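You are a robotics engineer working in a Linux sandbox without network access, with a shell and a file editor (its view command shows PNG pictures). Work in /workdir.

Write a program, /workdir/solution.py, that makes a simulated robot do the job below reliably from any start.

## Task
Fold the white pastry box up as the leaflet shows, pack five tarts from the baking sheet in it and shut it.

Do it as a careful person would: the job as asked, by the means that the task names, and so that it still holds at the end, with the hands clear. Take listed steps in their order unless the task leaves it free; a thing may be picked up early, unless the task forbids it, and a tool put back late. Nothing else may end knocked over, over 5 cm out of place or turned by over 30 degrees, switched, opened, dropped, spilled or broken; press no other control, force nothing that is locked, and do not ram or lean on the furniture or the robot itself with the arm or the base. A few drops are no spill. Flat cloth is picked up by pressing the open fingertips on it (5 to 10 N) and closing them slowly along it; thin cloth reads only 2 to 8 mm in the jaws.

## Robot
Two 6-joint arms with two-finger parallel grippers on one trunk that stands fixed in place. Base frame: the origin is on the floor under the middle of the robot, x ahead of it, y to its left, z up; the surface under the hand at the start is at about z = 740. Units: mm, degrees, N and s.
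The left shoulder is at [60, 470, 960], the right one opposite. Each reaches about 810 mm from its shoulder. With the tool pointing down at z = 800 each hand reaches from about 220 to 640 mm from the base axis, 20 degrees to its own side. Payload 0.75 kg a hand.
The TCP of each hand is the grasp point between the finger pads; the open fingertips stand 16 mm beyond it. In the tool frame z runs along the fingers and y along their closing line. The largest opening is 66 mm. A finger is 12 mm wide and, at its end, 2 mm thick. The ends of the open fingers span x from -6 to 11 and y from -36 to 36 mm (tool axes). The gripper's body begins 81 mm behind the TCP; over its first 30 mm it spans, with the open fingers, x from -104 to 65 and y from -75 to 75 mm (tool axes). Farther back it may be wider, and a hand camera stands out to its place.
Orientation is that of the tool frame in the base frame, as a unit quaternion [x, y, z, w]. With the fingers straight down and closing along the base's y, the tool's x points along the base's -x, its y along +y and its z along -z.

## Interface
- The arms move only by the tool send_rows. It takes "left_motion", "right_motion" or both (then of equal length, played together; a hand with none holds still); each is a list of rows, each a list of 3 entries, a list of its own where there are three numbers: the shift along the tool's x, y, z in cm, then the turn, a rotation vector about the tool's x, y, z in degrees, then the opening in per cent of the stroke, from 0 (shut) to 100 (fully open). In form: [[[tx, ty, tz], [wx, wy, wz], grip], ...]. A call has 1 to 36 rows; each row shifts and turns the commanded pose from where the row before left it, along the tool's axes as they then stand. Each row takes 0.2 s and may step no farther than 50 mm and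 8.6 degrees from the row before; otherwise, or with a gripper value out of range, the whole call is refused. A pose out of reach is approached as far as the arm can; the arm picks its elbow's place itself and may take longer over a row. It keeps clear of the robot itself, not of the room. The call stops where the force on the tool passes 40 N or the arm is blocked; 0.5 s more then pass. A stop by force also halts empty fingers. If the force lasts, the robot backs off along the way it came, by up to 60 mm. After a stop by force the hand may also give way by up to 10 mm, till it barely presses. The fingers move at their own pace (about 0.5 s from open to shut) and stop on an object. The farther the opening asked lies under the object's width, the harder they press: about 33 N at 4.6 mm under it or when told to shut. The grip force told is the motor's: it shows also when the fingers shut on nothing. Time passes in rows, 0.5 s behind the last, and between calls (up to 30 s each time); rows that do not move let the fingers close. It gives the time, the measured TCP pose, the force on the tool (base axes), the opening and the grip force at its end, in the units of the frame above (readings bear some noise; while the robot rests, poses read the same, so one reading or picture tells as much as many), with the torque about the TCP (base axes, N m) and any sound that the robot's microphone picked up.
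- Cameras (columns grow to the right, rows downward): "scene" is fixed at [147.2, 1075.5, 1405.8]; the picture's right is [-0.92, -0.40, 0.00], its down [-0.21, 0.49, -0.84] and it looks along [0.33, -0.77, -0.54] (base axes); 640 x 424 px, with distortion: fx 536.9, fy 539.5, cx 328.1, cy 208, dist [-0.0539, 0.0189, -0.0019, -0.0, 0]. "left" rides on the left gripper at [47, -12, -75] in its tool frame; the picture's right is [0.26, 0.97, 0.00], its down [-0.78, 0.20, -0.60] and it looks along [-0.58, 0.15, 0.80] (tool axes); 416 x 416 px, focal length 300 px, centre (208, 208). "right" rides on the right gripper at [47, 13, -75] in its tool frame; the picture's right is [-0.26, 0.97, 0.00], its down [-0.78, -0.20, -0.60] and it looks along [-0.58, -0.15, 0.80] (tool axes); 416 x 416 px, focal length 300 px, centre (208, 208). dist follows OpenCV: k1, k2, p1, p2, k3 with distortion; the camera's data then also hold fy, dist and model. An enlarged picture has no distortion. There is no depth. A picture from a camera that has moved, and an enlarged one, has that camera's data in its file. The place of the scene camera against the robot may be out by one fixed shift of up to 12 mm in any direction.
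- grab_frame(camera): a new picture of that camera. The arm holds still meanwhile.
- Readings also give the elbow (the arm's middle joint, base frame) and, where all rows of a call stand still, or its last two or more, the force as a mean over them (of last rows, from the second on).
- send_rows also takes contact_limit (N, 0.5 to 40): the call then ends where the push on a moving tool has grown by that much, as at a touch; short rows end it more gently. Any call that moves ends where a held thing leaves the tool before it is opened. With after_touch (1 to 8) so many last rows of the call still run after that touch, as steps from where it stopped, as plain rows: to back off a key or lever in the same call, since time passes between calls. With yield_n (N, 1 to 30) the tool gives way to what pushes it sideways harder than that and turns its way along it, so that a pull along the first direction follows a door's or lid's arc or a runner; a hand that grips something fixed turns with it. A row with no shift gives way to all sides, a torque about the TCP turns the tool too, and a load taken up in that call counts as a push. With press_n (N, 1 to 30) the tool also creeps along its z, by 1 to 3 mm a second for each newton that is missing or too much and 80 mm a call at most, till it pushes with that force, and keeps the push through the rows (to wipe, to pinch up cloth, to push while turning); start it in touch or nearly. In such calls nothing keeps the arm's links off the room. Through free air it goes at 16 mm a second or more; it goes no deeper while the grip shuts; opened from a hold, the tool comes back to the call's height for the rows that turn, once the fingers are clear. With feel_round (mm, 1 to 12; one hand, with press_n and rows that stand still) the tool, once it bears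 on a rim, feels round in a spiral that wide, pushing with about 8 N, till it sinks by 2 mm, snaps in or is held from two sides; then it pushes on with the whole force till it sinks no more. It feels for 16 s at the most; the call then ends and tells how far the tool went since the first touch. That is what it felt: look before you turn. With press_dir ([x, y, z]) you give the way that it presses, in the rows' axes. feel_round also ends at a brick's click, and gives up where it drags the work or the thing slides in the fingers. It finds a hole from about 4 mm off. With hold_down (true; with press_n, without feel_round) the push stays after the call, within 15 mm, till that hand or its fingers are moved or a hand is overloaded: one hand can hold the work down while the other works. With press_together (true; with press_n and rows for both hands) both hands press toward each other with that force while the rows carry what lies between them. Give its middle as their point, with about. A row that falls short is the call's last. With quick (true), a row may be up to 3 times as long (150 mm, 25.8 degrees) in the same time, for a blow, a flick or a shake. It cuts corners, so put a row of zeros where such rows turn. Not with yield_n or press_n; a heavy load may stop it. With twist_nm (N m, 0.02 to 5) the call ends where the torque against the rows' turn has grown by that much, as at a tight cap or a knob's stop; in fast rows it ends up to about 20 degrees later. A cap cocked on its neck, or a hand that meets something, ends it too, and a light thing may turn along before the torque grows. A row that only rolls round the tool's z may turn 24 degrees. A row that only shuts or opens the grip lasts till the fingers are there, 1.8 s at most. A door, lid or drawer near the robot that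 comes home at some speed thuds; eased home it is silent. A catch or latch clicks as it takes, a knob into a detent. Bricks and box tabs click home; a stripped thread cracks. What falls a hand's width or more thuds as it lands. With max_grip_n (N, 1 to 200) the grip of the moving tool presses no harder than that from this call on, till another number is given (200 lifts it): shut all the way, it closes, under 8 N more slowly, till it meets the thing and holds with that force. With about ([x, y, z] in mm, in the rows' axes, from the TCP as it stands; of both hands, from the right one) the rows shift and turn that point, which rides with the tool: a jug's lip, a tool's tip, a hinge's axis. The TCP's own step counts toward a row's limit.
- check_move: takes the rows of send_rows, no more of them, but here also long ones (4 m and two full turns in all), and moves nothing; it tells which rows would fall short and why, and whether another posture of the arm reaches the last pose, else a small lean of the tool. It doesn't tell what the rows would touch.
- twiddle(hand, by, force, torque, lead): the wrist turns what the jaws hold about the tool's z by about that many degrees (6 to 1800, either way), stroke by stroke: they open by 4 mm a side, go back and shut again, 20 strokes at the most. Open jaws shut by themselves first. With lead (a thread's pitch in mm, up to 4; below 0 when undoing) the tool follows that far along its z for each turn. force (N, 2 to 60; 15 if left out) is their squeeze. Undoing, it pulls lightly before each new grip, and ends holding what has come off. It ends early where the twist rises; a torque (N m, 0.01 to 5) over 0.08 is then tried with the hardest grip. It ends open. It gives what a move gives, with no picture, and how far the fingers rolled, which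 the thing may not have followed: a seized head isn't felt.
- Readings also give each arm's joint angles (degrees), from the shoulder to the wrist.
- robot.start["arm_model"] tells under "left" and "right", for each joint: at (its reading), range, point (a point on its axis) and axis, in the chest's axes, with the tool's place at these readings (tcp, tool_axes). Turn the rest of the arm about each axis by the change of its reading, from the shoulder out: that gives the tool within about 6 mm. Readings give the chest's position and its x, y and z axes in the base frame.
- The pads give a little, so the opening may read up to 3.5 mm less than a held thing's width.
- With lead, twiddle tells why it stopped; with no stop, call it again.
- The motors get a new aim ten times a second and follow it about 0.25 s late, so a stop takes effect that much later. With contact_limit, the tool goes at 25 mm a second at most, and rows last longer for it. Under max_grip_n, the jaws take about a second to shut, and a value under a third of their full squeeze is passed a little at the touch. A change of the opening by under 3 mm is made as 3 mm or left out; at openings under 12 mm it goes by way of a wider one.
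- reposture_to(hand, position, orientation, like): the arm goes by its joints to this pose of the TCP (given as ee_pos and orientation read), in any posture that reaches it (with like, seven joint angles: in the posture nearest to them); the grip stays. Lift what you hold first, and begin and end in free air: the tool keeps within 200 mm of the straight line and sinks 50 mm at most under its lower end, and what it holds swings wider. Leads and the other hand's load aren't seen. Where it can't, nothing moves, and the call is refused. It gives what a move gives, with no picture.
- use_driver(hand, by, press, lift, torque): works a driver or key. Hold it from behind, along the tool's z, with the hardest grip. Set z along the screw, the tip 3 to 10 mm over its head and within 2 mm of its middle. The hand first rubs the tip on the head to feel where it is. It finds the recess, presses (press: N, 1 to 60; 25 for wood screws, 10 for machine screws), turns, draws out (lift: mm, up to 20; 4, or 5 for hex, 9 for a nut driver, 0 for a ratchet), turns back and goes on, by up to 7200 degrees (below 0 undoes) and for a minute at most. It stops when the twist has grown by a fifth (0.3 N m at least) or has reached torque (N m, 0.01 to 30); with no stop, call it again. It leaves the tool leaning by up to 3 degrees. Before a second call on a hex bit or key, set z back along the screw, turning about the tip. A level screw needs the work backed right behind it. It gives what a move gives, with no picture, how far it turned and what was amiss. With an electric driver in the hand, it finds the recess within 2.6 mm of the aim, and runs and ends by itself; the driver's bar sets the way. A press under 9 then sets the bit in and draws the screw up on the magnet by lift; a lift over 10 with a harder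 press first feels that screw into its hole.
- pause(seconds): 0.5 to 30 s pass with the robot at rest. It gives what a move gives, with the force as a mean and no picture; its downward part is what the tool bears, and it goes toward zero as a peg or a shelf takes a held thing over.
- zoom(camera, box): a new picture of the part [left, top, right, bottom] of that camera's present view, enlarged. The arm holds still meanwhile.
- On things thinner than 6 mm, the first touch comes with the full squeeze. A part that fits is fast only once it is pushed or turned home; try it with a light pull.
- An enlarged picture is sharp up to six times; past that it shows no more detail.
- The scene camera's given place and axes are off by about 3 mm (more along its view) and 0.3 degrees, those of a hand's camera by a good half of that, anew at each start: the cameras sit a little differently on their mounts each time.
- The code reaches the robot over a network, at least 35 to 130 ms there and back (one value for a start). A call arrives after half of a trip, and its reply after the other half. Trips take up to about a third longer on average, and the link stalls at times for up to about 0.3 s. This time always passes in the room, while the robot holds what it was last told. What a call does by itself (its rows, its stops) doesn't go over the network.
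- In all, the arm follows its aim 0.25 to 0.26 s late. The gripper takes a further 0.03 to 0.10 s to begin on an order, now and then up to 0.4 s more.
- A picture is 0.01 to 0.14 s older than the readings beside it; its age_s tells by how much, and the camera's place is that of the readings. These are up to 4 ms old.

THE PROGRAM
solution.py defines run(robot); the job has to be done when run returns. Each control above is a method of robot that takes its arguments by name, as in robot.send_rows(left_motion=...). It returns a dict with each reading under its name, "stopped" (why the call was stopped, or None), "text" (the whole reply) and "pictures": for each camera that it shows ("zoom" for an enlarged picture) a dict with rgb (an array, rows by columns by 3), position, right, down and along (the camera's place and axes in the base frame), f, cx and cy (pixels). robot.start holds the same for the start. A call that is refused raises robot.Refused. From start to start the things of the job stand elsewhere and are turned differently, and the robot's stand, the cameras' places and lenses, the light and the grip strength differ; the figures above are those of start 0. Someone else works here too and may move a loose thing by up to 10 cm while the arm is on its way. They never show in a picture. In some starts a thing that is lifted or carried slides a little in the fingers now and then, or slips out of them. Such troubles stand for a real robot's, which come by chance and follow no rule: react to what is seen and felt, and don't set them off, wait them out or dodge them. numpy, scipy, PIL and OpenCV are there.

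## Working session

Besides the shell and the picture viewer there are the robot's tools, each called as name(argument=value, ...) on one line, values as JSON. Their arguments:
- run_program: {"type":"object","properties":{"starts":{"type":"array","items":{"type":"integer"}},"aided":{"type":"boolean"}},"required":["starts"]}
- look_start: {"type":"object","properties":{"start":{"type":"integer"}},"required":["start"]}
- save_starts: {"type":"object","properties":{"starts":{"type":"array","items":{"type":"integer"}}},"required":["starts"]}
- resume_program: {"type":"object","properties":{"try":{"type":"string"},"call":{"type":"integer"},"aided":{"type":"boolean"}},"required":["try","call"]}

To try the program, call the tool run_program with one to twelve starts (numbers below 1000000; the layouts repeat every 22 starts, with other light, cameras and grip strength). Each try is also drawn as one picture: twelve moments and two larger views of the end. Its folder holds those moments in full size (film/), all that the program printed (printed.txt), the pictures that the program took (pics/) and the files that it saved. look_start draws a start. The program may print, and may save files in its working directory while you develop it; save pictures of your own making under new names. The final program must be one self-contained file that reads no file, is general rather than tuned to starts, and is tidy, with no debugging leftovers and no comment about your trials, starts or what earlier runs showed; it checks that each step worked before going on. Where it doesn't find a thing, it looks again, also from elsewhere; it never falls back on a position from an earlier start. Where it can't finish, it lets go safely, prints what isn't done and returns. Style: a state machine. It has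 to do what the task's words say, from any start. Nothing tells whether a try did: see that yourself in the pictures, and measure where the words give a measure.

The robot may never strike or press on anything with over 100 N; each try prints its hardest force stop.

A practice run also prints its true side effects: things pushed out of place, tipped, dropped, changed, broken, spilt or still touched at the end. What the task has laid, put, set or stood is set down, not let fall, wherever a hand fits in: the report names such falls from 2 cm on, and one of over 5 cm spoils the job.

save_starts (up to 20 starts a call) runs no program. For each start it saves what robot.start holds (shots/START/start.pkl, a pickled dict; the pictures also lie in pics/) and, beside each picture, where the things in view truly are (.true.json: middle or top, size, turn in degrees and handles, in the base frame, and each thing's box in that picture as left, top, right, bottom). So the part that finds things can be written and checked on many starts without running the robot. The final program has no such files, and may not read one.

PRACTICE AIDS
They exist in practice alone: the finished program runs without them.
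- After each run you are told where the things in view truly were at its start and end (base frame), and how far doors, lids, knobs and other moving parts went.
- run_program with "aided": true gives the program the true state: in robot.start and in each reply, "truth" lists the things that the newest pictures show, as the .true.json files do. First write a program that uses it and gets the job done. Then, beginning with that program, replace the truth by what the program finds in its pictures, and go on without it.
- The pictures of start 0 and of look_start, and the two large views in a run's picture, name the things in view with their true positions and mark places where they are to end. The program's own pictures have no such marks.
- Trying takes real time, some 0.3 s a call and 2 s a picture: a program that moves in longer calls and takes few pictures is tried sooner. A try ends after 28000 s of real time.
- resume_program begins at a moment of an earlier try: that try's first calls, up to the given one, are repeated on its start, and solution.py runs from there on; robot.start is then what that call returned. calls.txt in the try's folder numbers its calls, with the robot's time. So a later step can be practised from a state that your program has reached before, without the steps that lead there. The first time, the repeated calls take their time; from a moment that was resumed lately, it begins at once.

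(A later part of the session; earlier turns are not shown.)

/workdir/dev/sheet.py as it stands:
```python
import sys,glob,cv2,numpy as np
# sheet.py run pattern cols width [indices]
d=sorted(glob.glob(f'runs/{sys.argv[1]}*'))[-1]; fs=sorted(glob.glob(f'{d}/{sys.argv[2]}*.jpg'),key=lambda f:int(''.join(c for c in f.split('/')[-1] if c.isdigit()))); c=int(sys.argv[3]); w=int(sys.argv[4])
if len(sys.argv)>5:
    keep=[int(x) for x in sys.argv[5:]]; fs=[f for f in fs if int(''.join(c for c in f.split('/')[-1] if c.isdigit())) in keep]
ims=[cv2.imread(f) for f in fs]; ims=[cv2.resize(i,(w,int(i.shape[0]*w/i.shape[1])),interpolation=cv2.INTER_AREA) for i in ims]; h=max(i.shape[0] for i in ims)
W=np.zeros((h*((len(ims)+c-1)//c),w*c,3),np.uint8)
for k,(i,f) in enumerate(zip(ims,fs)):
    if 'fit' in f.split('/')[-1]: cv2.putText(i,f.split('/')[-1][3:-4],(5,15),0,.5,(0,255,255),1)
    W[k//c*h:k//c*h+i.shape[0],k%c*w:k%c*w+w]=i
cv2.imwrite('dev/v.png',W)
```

```bash
cd /workdir; d=$(ls -d runs/* | tail -1); cat $d/log.txt; python dev/sheet.py ${d:5:3} snap 4 400
```

```text
from 038_start15 ears1 0.6
box[429.  17.   1.][426,17,1] sideL=81 sideR=84 earFL=74 earFR=74 earBL=73 earBR=74
   >> 186 ['stopped in row 5 (right hand): the force on the tool passed its limit at 40 N (the readings are from after the stop); the commanded pose is now the measured one']
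TROUBLE a move was stopped: stopped in row 5 (right hand): the force on the tool passed its limit at 40 N (the readings are from after the stop); the commanded pose is now the measured one
  2 trouble [432,11,-1] sideL=81 sideR=84 earFL=74 earFR=74 earBL=74 earBR=74 l:lag[0. 0. 0.] F[ 4. -6.  1.] g66 r:lag[0. 0. 0.] F[4. 3. 0.] g0
MARK poked call 193 t=311 box[435.   9.  -1.][432,11,-1] sideL=81 sideR=84 earFL=74 earFR=74 earBL=74 earBR=74
```

```bash
cd /workdir && ls runs/040_start15 | head -30; tail -25 runs/040_start15/calls.txt | cut -c1-220
```

```text
calls.txt
film
film.png
fit001.jpg
fit003.jpg
log.txt
mark_poked.pkl
pics
printed.txt
snap002.jpg
solution.py
survey001.pkl
survey003.pkl
169 277.7 s send_rows
170 279.1 s send_rows
171 280.9 s send_rows
172 283.8 s send_rows
173 285.4 s send_rows
174 288.3 s send_rows
175 288.4 s grab_frame
176 288.4 s grab_frame
177 288.5 s zoom
178 291.2 s send_rows
179 294.6 s send_rows
180 295.8 s send_rows
181 296.5 s send_rows
182 299.0 s send_rows
183 301.4 s send_rows
184 302.6 s send_rows
185 304.2 s send_rows
186 305.6 s send_rows
187 305.7 s zoom
188 305.8 s grab_frame
189 307.6 s send_rows
190 311.0 s send_rows
191 311.0 s grab_frame
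192 311.1 s grab_frame
193 311.2 s zoom
```

```bash
cd /workdir; ls; ls dev src; wc -l src/* dev/h.py dev/calib.py
```

```text
__pycache__
dev
pics
runs
shots
solution.py
src
start0
dev:
a1.py
a2.py
a3.py
a4.py
a5.py
a6.py
a7.py
b.sh
cal1.pkl
calib.py
d1.py
d2.py
dry.py
e1.py
e10.py
e11.py
e12.py
e13.py
e14.py
e15.py
e16.py
e17.py
e18.py
e19.py
e2.py
e20.py
e21.py
e3.py
e4.py
e5.py
e6.py
e7.py
e8.py
e9.py
fold.py
geo.py
h.py
k0.py
lay.pkl
lay.py
lay2.py
leaf.png
m0.png
m1.png
m1.py
mont.py
old_moves.py
sheet.py
stitch.py
top.png
top.py
top2.py
top_raw.png
v.png
v0.py

src:
a_geometry.py
b_vision.py
c_rig.py
d_hands.py
  245 src/a_geometry.py
  315 src/b_vision.py
  185 src/c_rig.py
  235 src/d_hands.py
   84 dev/h.py
   29 dev/calib.py
 1093 total
```

```bash
cd /workdir; cat src/a_geometry.py src/c_rig.py
```

```text
"""Fold the pastry box, pack five tarts in it and shut it.

Lengths are in mm and crease angles in degrees. The box frame lies in the middle of the floor panel:
u points to the lid, v to the left, w up.
"""
import cv2
import numpy as np
from scipy.spatial.transform import Rotation

TABLE = 740.0
HANDS = ('left', 'right')
SIGN = {'left': 1, 'right': -1}
OTHER = {'left': 'right', 'right': 'left'}


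# ---------------------------------------------------------------- geometry

def unit(degrees):
    return np.array([np.cos(np.radians(degrees)), np.sin(np.radians(degrees))])


def bearing(vector):
    return np.degrees(np.arctan2(vector[1], vector[0]))


def wrapped(degrees):
    return (degrees + 180) % 360 - 180


def rot(vector):
    return Rotation.from_rotvec(vector).as_matrix()


def rotvec(matrix):
    return Rotation.from_matrix(matrix).as_rotvec()


def rx(degrees):
    return rot([np.radians(degrees), 0, 0])


def ry(degrees):
    return rot([0, np.radians(degrees), 0])


def rz(degrees):
    return rot([0, 0, np.radians(degrees)])


def pose(place=(0, 0, 0), turn=np.eye(3)):
    T = np.eye(4)
    T[:3, :3], T[:3, 3] = turn, place
    return T


def inv(T):
    return pose(-T[:3, :3].T @ T[:3, 3], T[:3, :3].T)


def apply(T, points):
    return np.asarray(points, float) @ T[:3, :3].T + T[:3, 3]


def from_twist(x):
    return pose(x[:3], rot(x[3:6]))


def to_twist(T):
    return np.r_[T[:3, 3], rotvec(T[:3, :3])]


def from_axes(place, x, y, z):
    return pose(place, Rotation.from_matrix(np.array([x, y, z], float).T).as_matrix())


def tool(yaw=0, lean=0, toward=0):
    """Fingers down and turned by yaw, then leaning so that they point toward the given bearing."""
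    return rz(toward) @ ry(-lean) @ rz(yaw - toward) @ np.diag([-1.0, 1, -1])


def between(A, B, mm, degrees, least=1):
    """Even steps from pose A (left out) to pose B."""
    shift, turn = B[:3, 3] - A[:3, 3], rotvec(A[:3, :3].T @ B[:3, :3])
    n = int(np.ceil(max(1, least, np.linalg.norm(shift) / mm, np.degrees(np.linalg.norm(turn)) / degrees)))
    return [pose(A[:3, 3] + shift * k / n, A[:3, :3] @ rot(turn * k / n)) for k in range(1, n + 1)]


class Kinematics:
    """One arm's joints, as its motors read them."""
    JOINTS = [0, 1, 3, 4, 5, 6]

    def __init__(self, model, chest):
        self.home = np.radians(model['at'])[self.JOINTS]
        self.limits = np.radians(model['range'])[self.JOINTS]
        self.points = np.array(model['point'])[self.JOINTS] + chest
        axes = np.array(model['axis'])[self.JOINTS]
        self.axes = axes / np.linalg.norm(axes, axis=1)[:, None]
        self.tcp = from_axes(np.array(model['tcp']) + chest, *model['tool_axes'])

    def chain(self, q):
        """The tool's pose, with each joint's place and axis."""
        T, points, axes = np.eye(4), [], []
        for point, axis, R in zip(self.points, self.axes, rot(self.axes * (q - self.home)[:, None])):
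            points.append(apply(T, point))
            axes.append(T[:3, :3] @ axis)
            T = T @ pose(point - R @ point, R)
        return T @ self.tcp, np.array(points), np.array(axes)

    def forward(self, q):
        return self.chain(q)[0]

    def jacobian(self, q):
        T, points, axes = self.chain(q)
        return T, np.vstack([np.cross(axes, T[:3, 3] - points).T, axes.T])

    def inverse(self, goal, q):
        """The joint angles nearest to q that reach the goal, and by how much they miss it."""
        weight = np.array([1, 1, 1, 200, 200, 200.0])
        for _ in range(30):
            T, J = self.jacobian(q)
            miss = np.r_[goal[:3, 3] - T[:3, 3], rotvec(goal[:3, :3] @ T[:3, :3].T)] * weight
            if np.linalg.norm(miss) < 0.03:
                break
            J = J * weight[:, None]
            step = np.linalg.solve(J.T @ J + 25 * np.eye(6), J.T @ miss)
            q = np.clip(q + step * min(1, 0.4 / np.abs(step).max()), *self.limits.T)
        return q, np.linalg.norm(miss)


# ---------------------------------------------------------------- the blank

def mirrored(outline):
    return [(u, -v) for u, v in outline[::-1]]


def whole(half):
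    return half + mirrored(half)


HALF_CARD = 1.5
SIDE = [(71, 99), (71, 144), (-71, 144), (-71, 99)]
FRONT_EAR = [(-71, 102.3), (-71, 142.4), (-109.5, 142.4), (-129.3, 132.4), (-129.3, 102.3)]
BACK_EAR = [(71, 142.4), (71, 102.3), (123.5, 102.3), (123.5, 132.4), (103.5, 142.4)]
WING = [(250.2, 94.5), (236.4, 131.2), (166.7, 131.2), (152, 124), (140.5, 116.5), (132.4, 109), (127.5, 101),
        (125.7, 94.5)]
INNER = [(-126, 96.5), (-168.8, 93.7), (-168.8, 71.5), (-171.8, 70), (-171.8, 38.7), (-168.8, 37)]
SLOT = [(-69.5, 36.3), (-69.5, 72.8), (-65, 72.8), (-65, 36.3)]
# name: the panel it hangs on, a point of its crease, the crease's axis, its outline in the flat blank
PANELS = {
    'floor': (None, (0, 0), (1, 0), whole([(74, 99), (-74, 99)])),
    'sideL': ('floor', (0, 99), (1, 0), SIDE),
    'sideR': ('floor', (0, -99), (-1, 0), mirrored(SIDE)),
    'earFL': ('sideL', (-71, 0), (0, 1), FRONT_EAR),
    'earFR': ('sideR', (-71, 0), (0, 1), mirrored(FRONT_EAR)),
    'earBL': ('sideL', (71, 0), (0, -1), BACK_EAR),
    'earBR': ('sideR', (71, 0), (0, -1), mirrored(BACK_EAR)),
    'front': ('floor', (-74, 0), (0, 1), whole([(-74, 100.5), (-119, 100.5)])),
    'top': ('front', (-119, 0), (0, 1), whole([(-119, 96.5), (-126, 96.5)])),
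    'inner': ('top', (-126, 0), (0, 1), whole(INNER)),
    'back': ('floor', (74, 0), (0, -1), whole([(119.5, 99.2), (74, 99.2)])),
    'lid': ('back', (119.5, 0), (0, -1), whole([(257, 94.5), (119.5, 94.5)])),
    'flap': ('lid', (257, 0), (0, -1), whole([(294.2, 77.6), (257, 89)])),
    'wingL': ('lid', (0, 94.5), (1, 0), WING),
    'wingR': ('lid', (0, -94.5), (-1, 0), mirrored(WING)),
}
INDEX = {name: i for i, name in enumerate(PANELS)}
PARENT = [INDEX.get(panel[0], -1) for panel in PANELS.values()]
PIVOTS = np.array([panel[1] + (0,) for panel in PANELS.values()], float)
AXES = np.array([panel[2] + (0,) for panel in PANELS.values()], float)
MASK_ORIGIN = (180, 150)


def blank_tables():
    """Which creases carry each panel, each panel's mask, and samples of all outlines.

    A sample holds its panel, its place, its tangent, its outward normal and the panel across a crease (or -1).
    """
    carried = np.zeros((len(PANELS), len(PANELS)), bool)
    masks = np.zeros((len(PANELS), 300, 480), np.uint8)
    for i, panel in enumerate(PANELS.values()):
        cv2.fillPoly(masks[i], [np.int32((np.array(panel[3]) + MASK_ORIGIN) * 16)], 1, shift=4)
        if i:
            carried[i] = carried[PARENT[i]]
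            carried[i, i] = True
    samples = []
    for i, panel in enumerate(PANELS.values()):
        joined = [j for j in range(len(PANELS)) if PARENT[j] == i or PARENT[i] == j]
        for loop in [panel[3]] + ([] if i else [SLOT, mirrored(SLOT)]):
            for a, b in zip(np.array(loop, float), np.roll(loop, -1, 0)):
                length = np.linalg.norm(b - a)
                tangent, count = (b - a) / length, int(length / 4)
                outward = np.array([tangent[1], -tangent[0]])
                for k in range(count):
                    place = a + (b - a) * (k + 0.5) / count
                    col, row = np.round(place + 1.2 * outward + MASK_ORIGIN).astype(int)
                    across = [j for j in joined if masks[j, row, col]] + [-1]
                    samples.append([i, *place, *tangent, *outward, across[0]])
    return carried, masks, np.array(samples)


CARRIED, MASKS, SAMPLES = blank_tables()


def panel_frames(angles):
    """Each panel's move from the flat blank to its folded place, in the box frame."""
    turns = rot(AXES * np.radians(angles)[:, None])
    frames = [np.eye(4)]
    for i in range(1, len(PANELS)):
        frames.append(frames[PARENT[i]] @ pose(PIVOTS[i] - turns[i] @ PIVOTS[i], turns[i]))
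    return np.array(frames)


def hidden(frames, eye, points, owners):
    """Which points some panel other than their own hides from the eye."""
    result = np.zeros(len(points), bool)
    for i, frame in enumerate(frames):
        local, e = apply(inv(frame), points), apply(inv(frame), eye)
        for w in (-1.2, 1.2):
            t = (w - local[:, 2]) / (e[2] - local[:, 2] + 1e-9)
            hit = local[:, :2] + t[:, None] * (e[:2] - local[:, :2]) + MASK_ORIGIN
            near = (t > 0.006) & (t < 1) & (owners != i) & (hit > 0).all(1) & (hit < (479, 299)).all(1)
            col, row = np.round(hit[near]).astype(int).T
            result[near] |= MASKS[i, row, col] > 0
    return result


def visible_edges(angles, eye):
    """Outline samples that the eye sees: panel, place, tangent, outward normal, and whether the edge is cut."""
    frames = panel_frames(angles)
    panel, across = SAMPLES[:, 0].astype(int), SAMPLES[:, 7].astype(int)
    height = np.einsum('ki,ki->k', frames[:, :3, 2], eye - frames[:, :3, 3])
    face = np.sign(height)
    crease, bend = across >= 0, angles[np.maximum(panel, across)]
    shared = crease & (face[panel] == face[across])
    inset = shared * face[panel] * HALF_CARD * np.tan(np.radians(np.clip(bend, -90, 90)) / 2)
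    flat = np.c_[SAMPLES[:, 1:3] - SAMPLES[:, 5:7] * inset[:, None], face[panel] * HALF_CARD]
    R = frames[panel, :3, :3]
    points = np.einsum('nij,nj->ni', R, flat) + frames[panel, :3, 3]
    keep = ~crease | ((np.abs(bend) > 35) & (~shared | (panel > across)))
    keep &= np.abs(height[panel]) > 0.1 * np.linalg.norm(eye - points, axis=1)
    keep[keep] = ~hidden(frames, eye, points[keep], panel[keep])
    tangent = np.einsum('nij,nj->ni', R[:, :, :2], SAMPLES[:, 3:5])
    outward = np.einsum('nij,nj->ni', R[:, :, :2], SAMPLES[:, 5:7])
    return panel[keep], points[keep], tangent[keep], outward[keep], ~crease[keep]


# ---------------------------------------------------------------- moving and looking

FULL_GAP = 66.0
TIP_X, TIP_Z, TIP_THICKNESS = 2.0, 16.0, 2.5
TIP = np.array([TIP_X, 0, TIP_Z])
FIRM = 12.0


class Trouble(Exception):
    """A step cannot go on as planned."""


class Arm:
    """What one arm was last told, and where its motors stand.

    The joints are soft: each lags by a sag and by a drag against its last motion, and both grow with the lever
    that the hand's weight has on it.
    """
    SAG, SAG_PER_MM = np.radians([-0.05, 0.65, -0.23, 0.05, 0, -0.1]), np.radians([0, 39, 5, 50, 41, 0]) / 1e4
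    DRAG, DRAG_PER_MM = np.radians([0.13, -0.16, 0.06, 0.17, 0.17, 0.13]), np.radians([0, 22, 13, 0, 0, 0]) / 1e4
    STIFFNESS = 1000 * np.array([45, 265, 227, 15, 37, 15.0])

    def __init__(self, kinematics):
        self.kinematics, self.q = kinematics, kinematics.home.copy()
        self.opening = self.gap = FULL_GAP
        self.restart(kinematics.tcp)

    def restart(self, aim):
        self.aim, self.goal, self.led = aim, self.q, self.q
        self.slack, self.trim, self.wrench = np.zeros(6), np.zeros(6), np.zeros(6)

    def row_to(self, q, wrench, opening):
        """The row that brings the joints to q while the tool exerts this force and moment."""
        T, J = self.kinematics.jacobian(q)
        lever = J.T @ np.r_[0, 0, 1, np.cross(-100 * T[:3, 2], (0, 0, 1))]
        self.trim = self.trim * np.exp(-np.abs(q - self.goal).max() / 1.5)
        led = q + J.T @ wrench / self.STIFFNESS + self.trim
        if max(wrench[2], self.wrench[2]) > -FIRM:
            self.slack = np.clip(self.slack + (led - self.led) / np.radians(0.12), -1, 1)
        drag = np.maximum(self.DRAG + self.DRAG_PER_MM * np.abs(lever), 0)
        aim = self.kinematics.forward(led + self.SAG + self.SAG_PER_MM * lever + self.slack * drag)
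        step = to_twist(inv(self.aim) @ aim)
        step /= max(1, np.linalg.norm(step[:3]) / 49, np.degrees(np.linalg.norm(step[3:])) / 8.5)
        self.goal, self.led, self.aim, self.wrench, self.opening = q, led, self.aim @ from_twist(step), wrench, opening
        return [(step[:3] / 10).tolist(), np.degrees(step[3:]).tolist(), float(100 * opening / FULL_GAP)]


class Stop:
    """A point of a hand's way: the tool's pose, its opening, and the push that it exerts at a point of the tool."""

    def __init__(self, place, opening=None, push=(0, 0, 0), at=TIP, moment=(0, 0, 0)):
        self.place, self.opening = place, opening
        self.wrench = np.r_[push, np.cross(place[:3, :3] @ at, push) + moment]


class Rig:
    """The robot, moved in true poses: the belief's calibration turns them into the motors' terms."""

    def __init__(self, robot):
        self.robot, self.belief = robot, Belief(robot.start)
        self.arms = {hand: Arm(self.belief.arms[hand]) for hand in HANDS}
        self.reply, self.scene = robot.start, View('scene', robot.start['pictures']['scene'])

    def told(self, hand):
        return pose(self.reply[hand + '_ee_pos'], Rotation.from_quat(self.reply[hand + '_orientation']).as_matrix())

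    def read(self, reply):
        self.reply = reply
        for hand, arm in self.arms.items():
            near = np.radians(reply[hand + '_joint angles'])[Kinematics.JOINTS]
            arm.q, arm.gap = arm.kinematics.inverse(self.told(hand), near)[0], reply[hand + '_finger_gap']

    def at(self, hand):
        return self.belief.tool_pose(hand, self.arms[hand].q)

    def bound_for(self, hand):
        return self.belief.tool_pose(hand, self.arms[hand].goal)

    def posture(self, hand, place):
        """The joint angles for a pose, with the wrist the usual way round."""
        here = place[:2, 3] - (60, 470 * SIGN[hand])
        for forearm, roll in ((0, 0), (0, 120), (0, -120), (70, -60), (-70, 60), (70, 90), (-70, -90)):
            q, miss = self.belief.joints_for(hand, place, np.radians([-bearing(here), 30, 90, forearm, 55, roll]))
            if miss < 2 and q[4] > 0:
                return q
        raise Trouble(f'the {hand} hand does not reach {place[:3, 3].round()}')

    def swing(self, hand, place):
        """Let the robot find its way through free air. This also fixes the commanded pose, which rows only add to."""
        arm, q = self.arms[hand], self.posture(hand, place)
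        aim = arm.kinematics.forward(q)
        self.read(self.robot.reposture_to(hand=hand, position=aim[:3, 3].tolist(),
                                          orientation=Rotation.from_matrix(aim[:3, :3]).as_quat().tolist(),
                                          like=np.insert(np.degrees(q), 2, 0).tolist()))
        arm.restart(aim)

    def travel(self, places, opening=None, **options):
        """Bring the hands through free air to these poses, turning all joints evenly."""
        plans = {}
        for hand, place in places.items():
            arm, end = self.arms[hand], self.posture(hand, place)
            way = [arm.kinematics.forward(q) for q in np.linspace(arm.goal, end, 9)]
            count = 8 * max(len(between(a, b, 0.42, 0.075)) for a, b in zip(way, way[1:])) // 100 + 1
            plans[hand] = [(q, np.zeros(6), arm.opening if opening is None else opening)
                           for q in np.linspace(arm.goal, end, count + 1)[1:]]
        self.play(plans, **options)

    def plan(self, hand, stops, mm=35, degrees=7):
        """Joint angles, wrench and opening for each row of the way through these stops."""
        arm = self.arms[hand]
        rows, q, place, wrench, opening = [], arm.goal, self.bound_for(hand), arm.wrench, arm.opening
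        for stop in stops:
            stop = stop if isinstance(stop, Stop) else Stop(stop)
            change, widen = stop.wrench - wrench, 0 if stop.opening is None else stop.opening - opening
            steps = between(place, stop.place, mm, degrees, np.linalg.norm(change[:3]) / 3)
            for k, step in enumerate(steps, 1):
                q, miss = self.belief.joints_for(hand, step, q)
                if miss > 2:
                    raise Trouble(f'the {hand} hand does not reach {step[:3, 3].round()}')
                rows.append((q, wrench + change * k / len(steps), opening + widen * k / len(steps)))
            place, wrench, opening = stop.place, stop.wrench, opening + widen
        return rows

    def play(self, plans, **options):
        """Play the hands' plans together; a shorter one waits at its end."""
        length = max(map(len, plans.values()))
        for first in range(0, length, 36):
            motions = {hand + '_motion': [self.arms[hand].row_to(*rows[min(k, len(rows) - 1)])
                                          for k in range(first, min(first + 36, length))]
                       for hand, rows in plans.items()}
            self.read(self.robot.send_rows(**motions, **options))
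            if self.reply['stopped']:
                for hand, arm in self.arms.items():
                    arm.restart(self.told(hand))
                raise Trouble(f"a move was stopped: {self.reply['stopped']}")

    def move(self, hand, *stops, mm=35, degrees=7, **options):
        self.play({hand: self.plan(hand, stops, mm, degrees)}, **options)

    def together(self, ways, mm=35, degrees=7, **options):
        self.play({hand: self.plan(hand, stops, mm, degrees) for hand, stops in ways.items()}, **options)

    def settle(self, *hands, mm=1.5):
        """In free air: correct the aim till the fingertips are this near to their goal."""
        for _ in range(3):
            off = {hand: self.arms[hand] for hand in hands
                   if np.linalg.norm(apply(self.at(hand), TIP) - apply(self.bound_for(hand), TIP)) > mm}
            if not off:
                return
            for arm in off.values():
                arm.trim = arm.trim + 0.7 * np.clip(arm.goal - arm.q, -0.03, 0.03)
            self.play({hand: [(arm.goal, arm.wrench, arm.opening)] for hand, arm in off.items()})

    def grip(self, hands, opening, rows=1, **options):
        self.play({hand: [(self.arms[hand].goal, self.arms[hand].wrench, opening)] * rows for hand in hands}, **options)

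    def wait(self, seconds):
        self.read(self.robot.pause(seconds=seconds))

    def view(self, camera):
        view = View(camera, self.robot.grab_frame(camera=camera)['pictures'][camera])
        if camera not in HANDS:
            return view, None
        arm = self.arms[camera]
        return view, arm.kinematics.inverse(view.told @ inv(self.belief.mounts[camera]), arm.q)[0]

    def close_up(self, target, radius):
        """An enlarged picture from the scene camera of a ball round this point."""
        place = apply(inv(self.belief.camera_pose(self.scene, None)), target)
        half = radius * self.scene.focal[0] / place[2] * self.scene.size / self.scene.size[0]
        middle = np.clip(self.scene.pixels(place), half, self.scene.size - half)
        reply = self.robot.zoom(camera='scene', box=np.r_[middle - half, middle + half].astype(int).tolist())
        return View('scene', reply['pictures']['zoom']), None

    def look(self, camera):
        """Take a picture and learn from it. Tells whether the box was made out."""
        return self.belief.survey([self.view(camera)]) > 0

    def viewpoint(self, hand, turn, target, distance):
        """The tool pose from which the hand's camera has the target over the fingertips."""
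        mount = self.belief.mounts[hand]
        ray = mount[:3, :3] @ np.array([0, -0.2, 1])
        return pose(target - turn @ (mount[:3, 3] + distance * ray / np.linalg.norm(ray)), turn)
```

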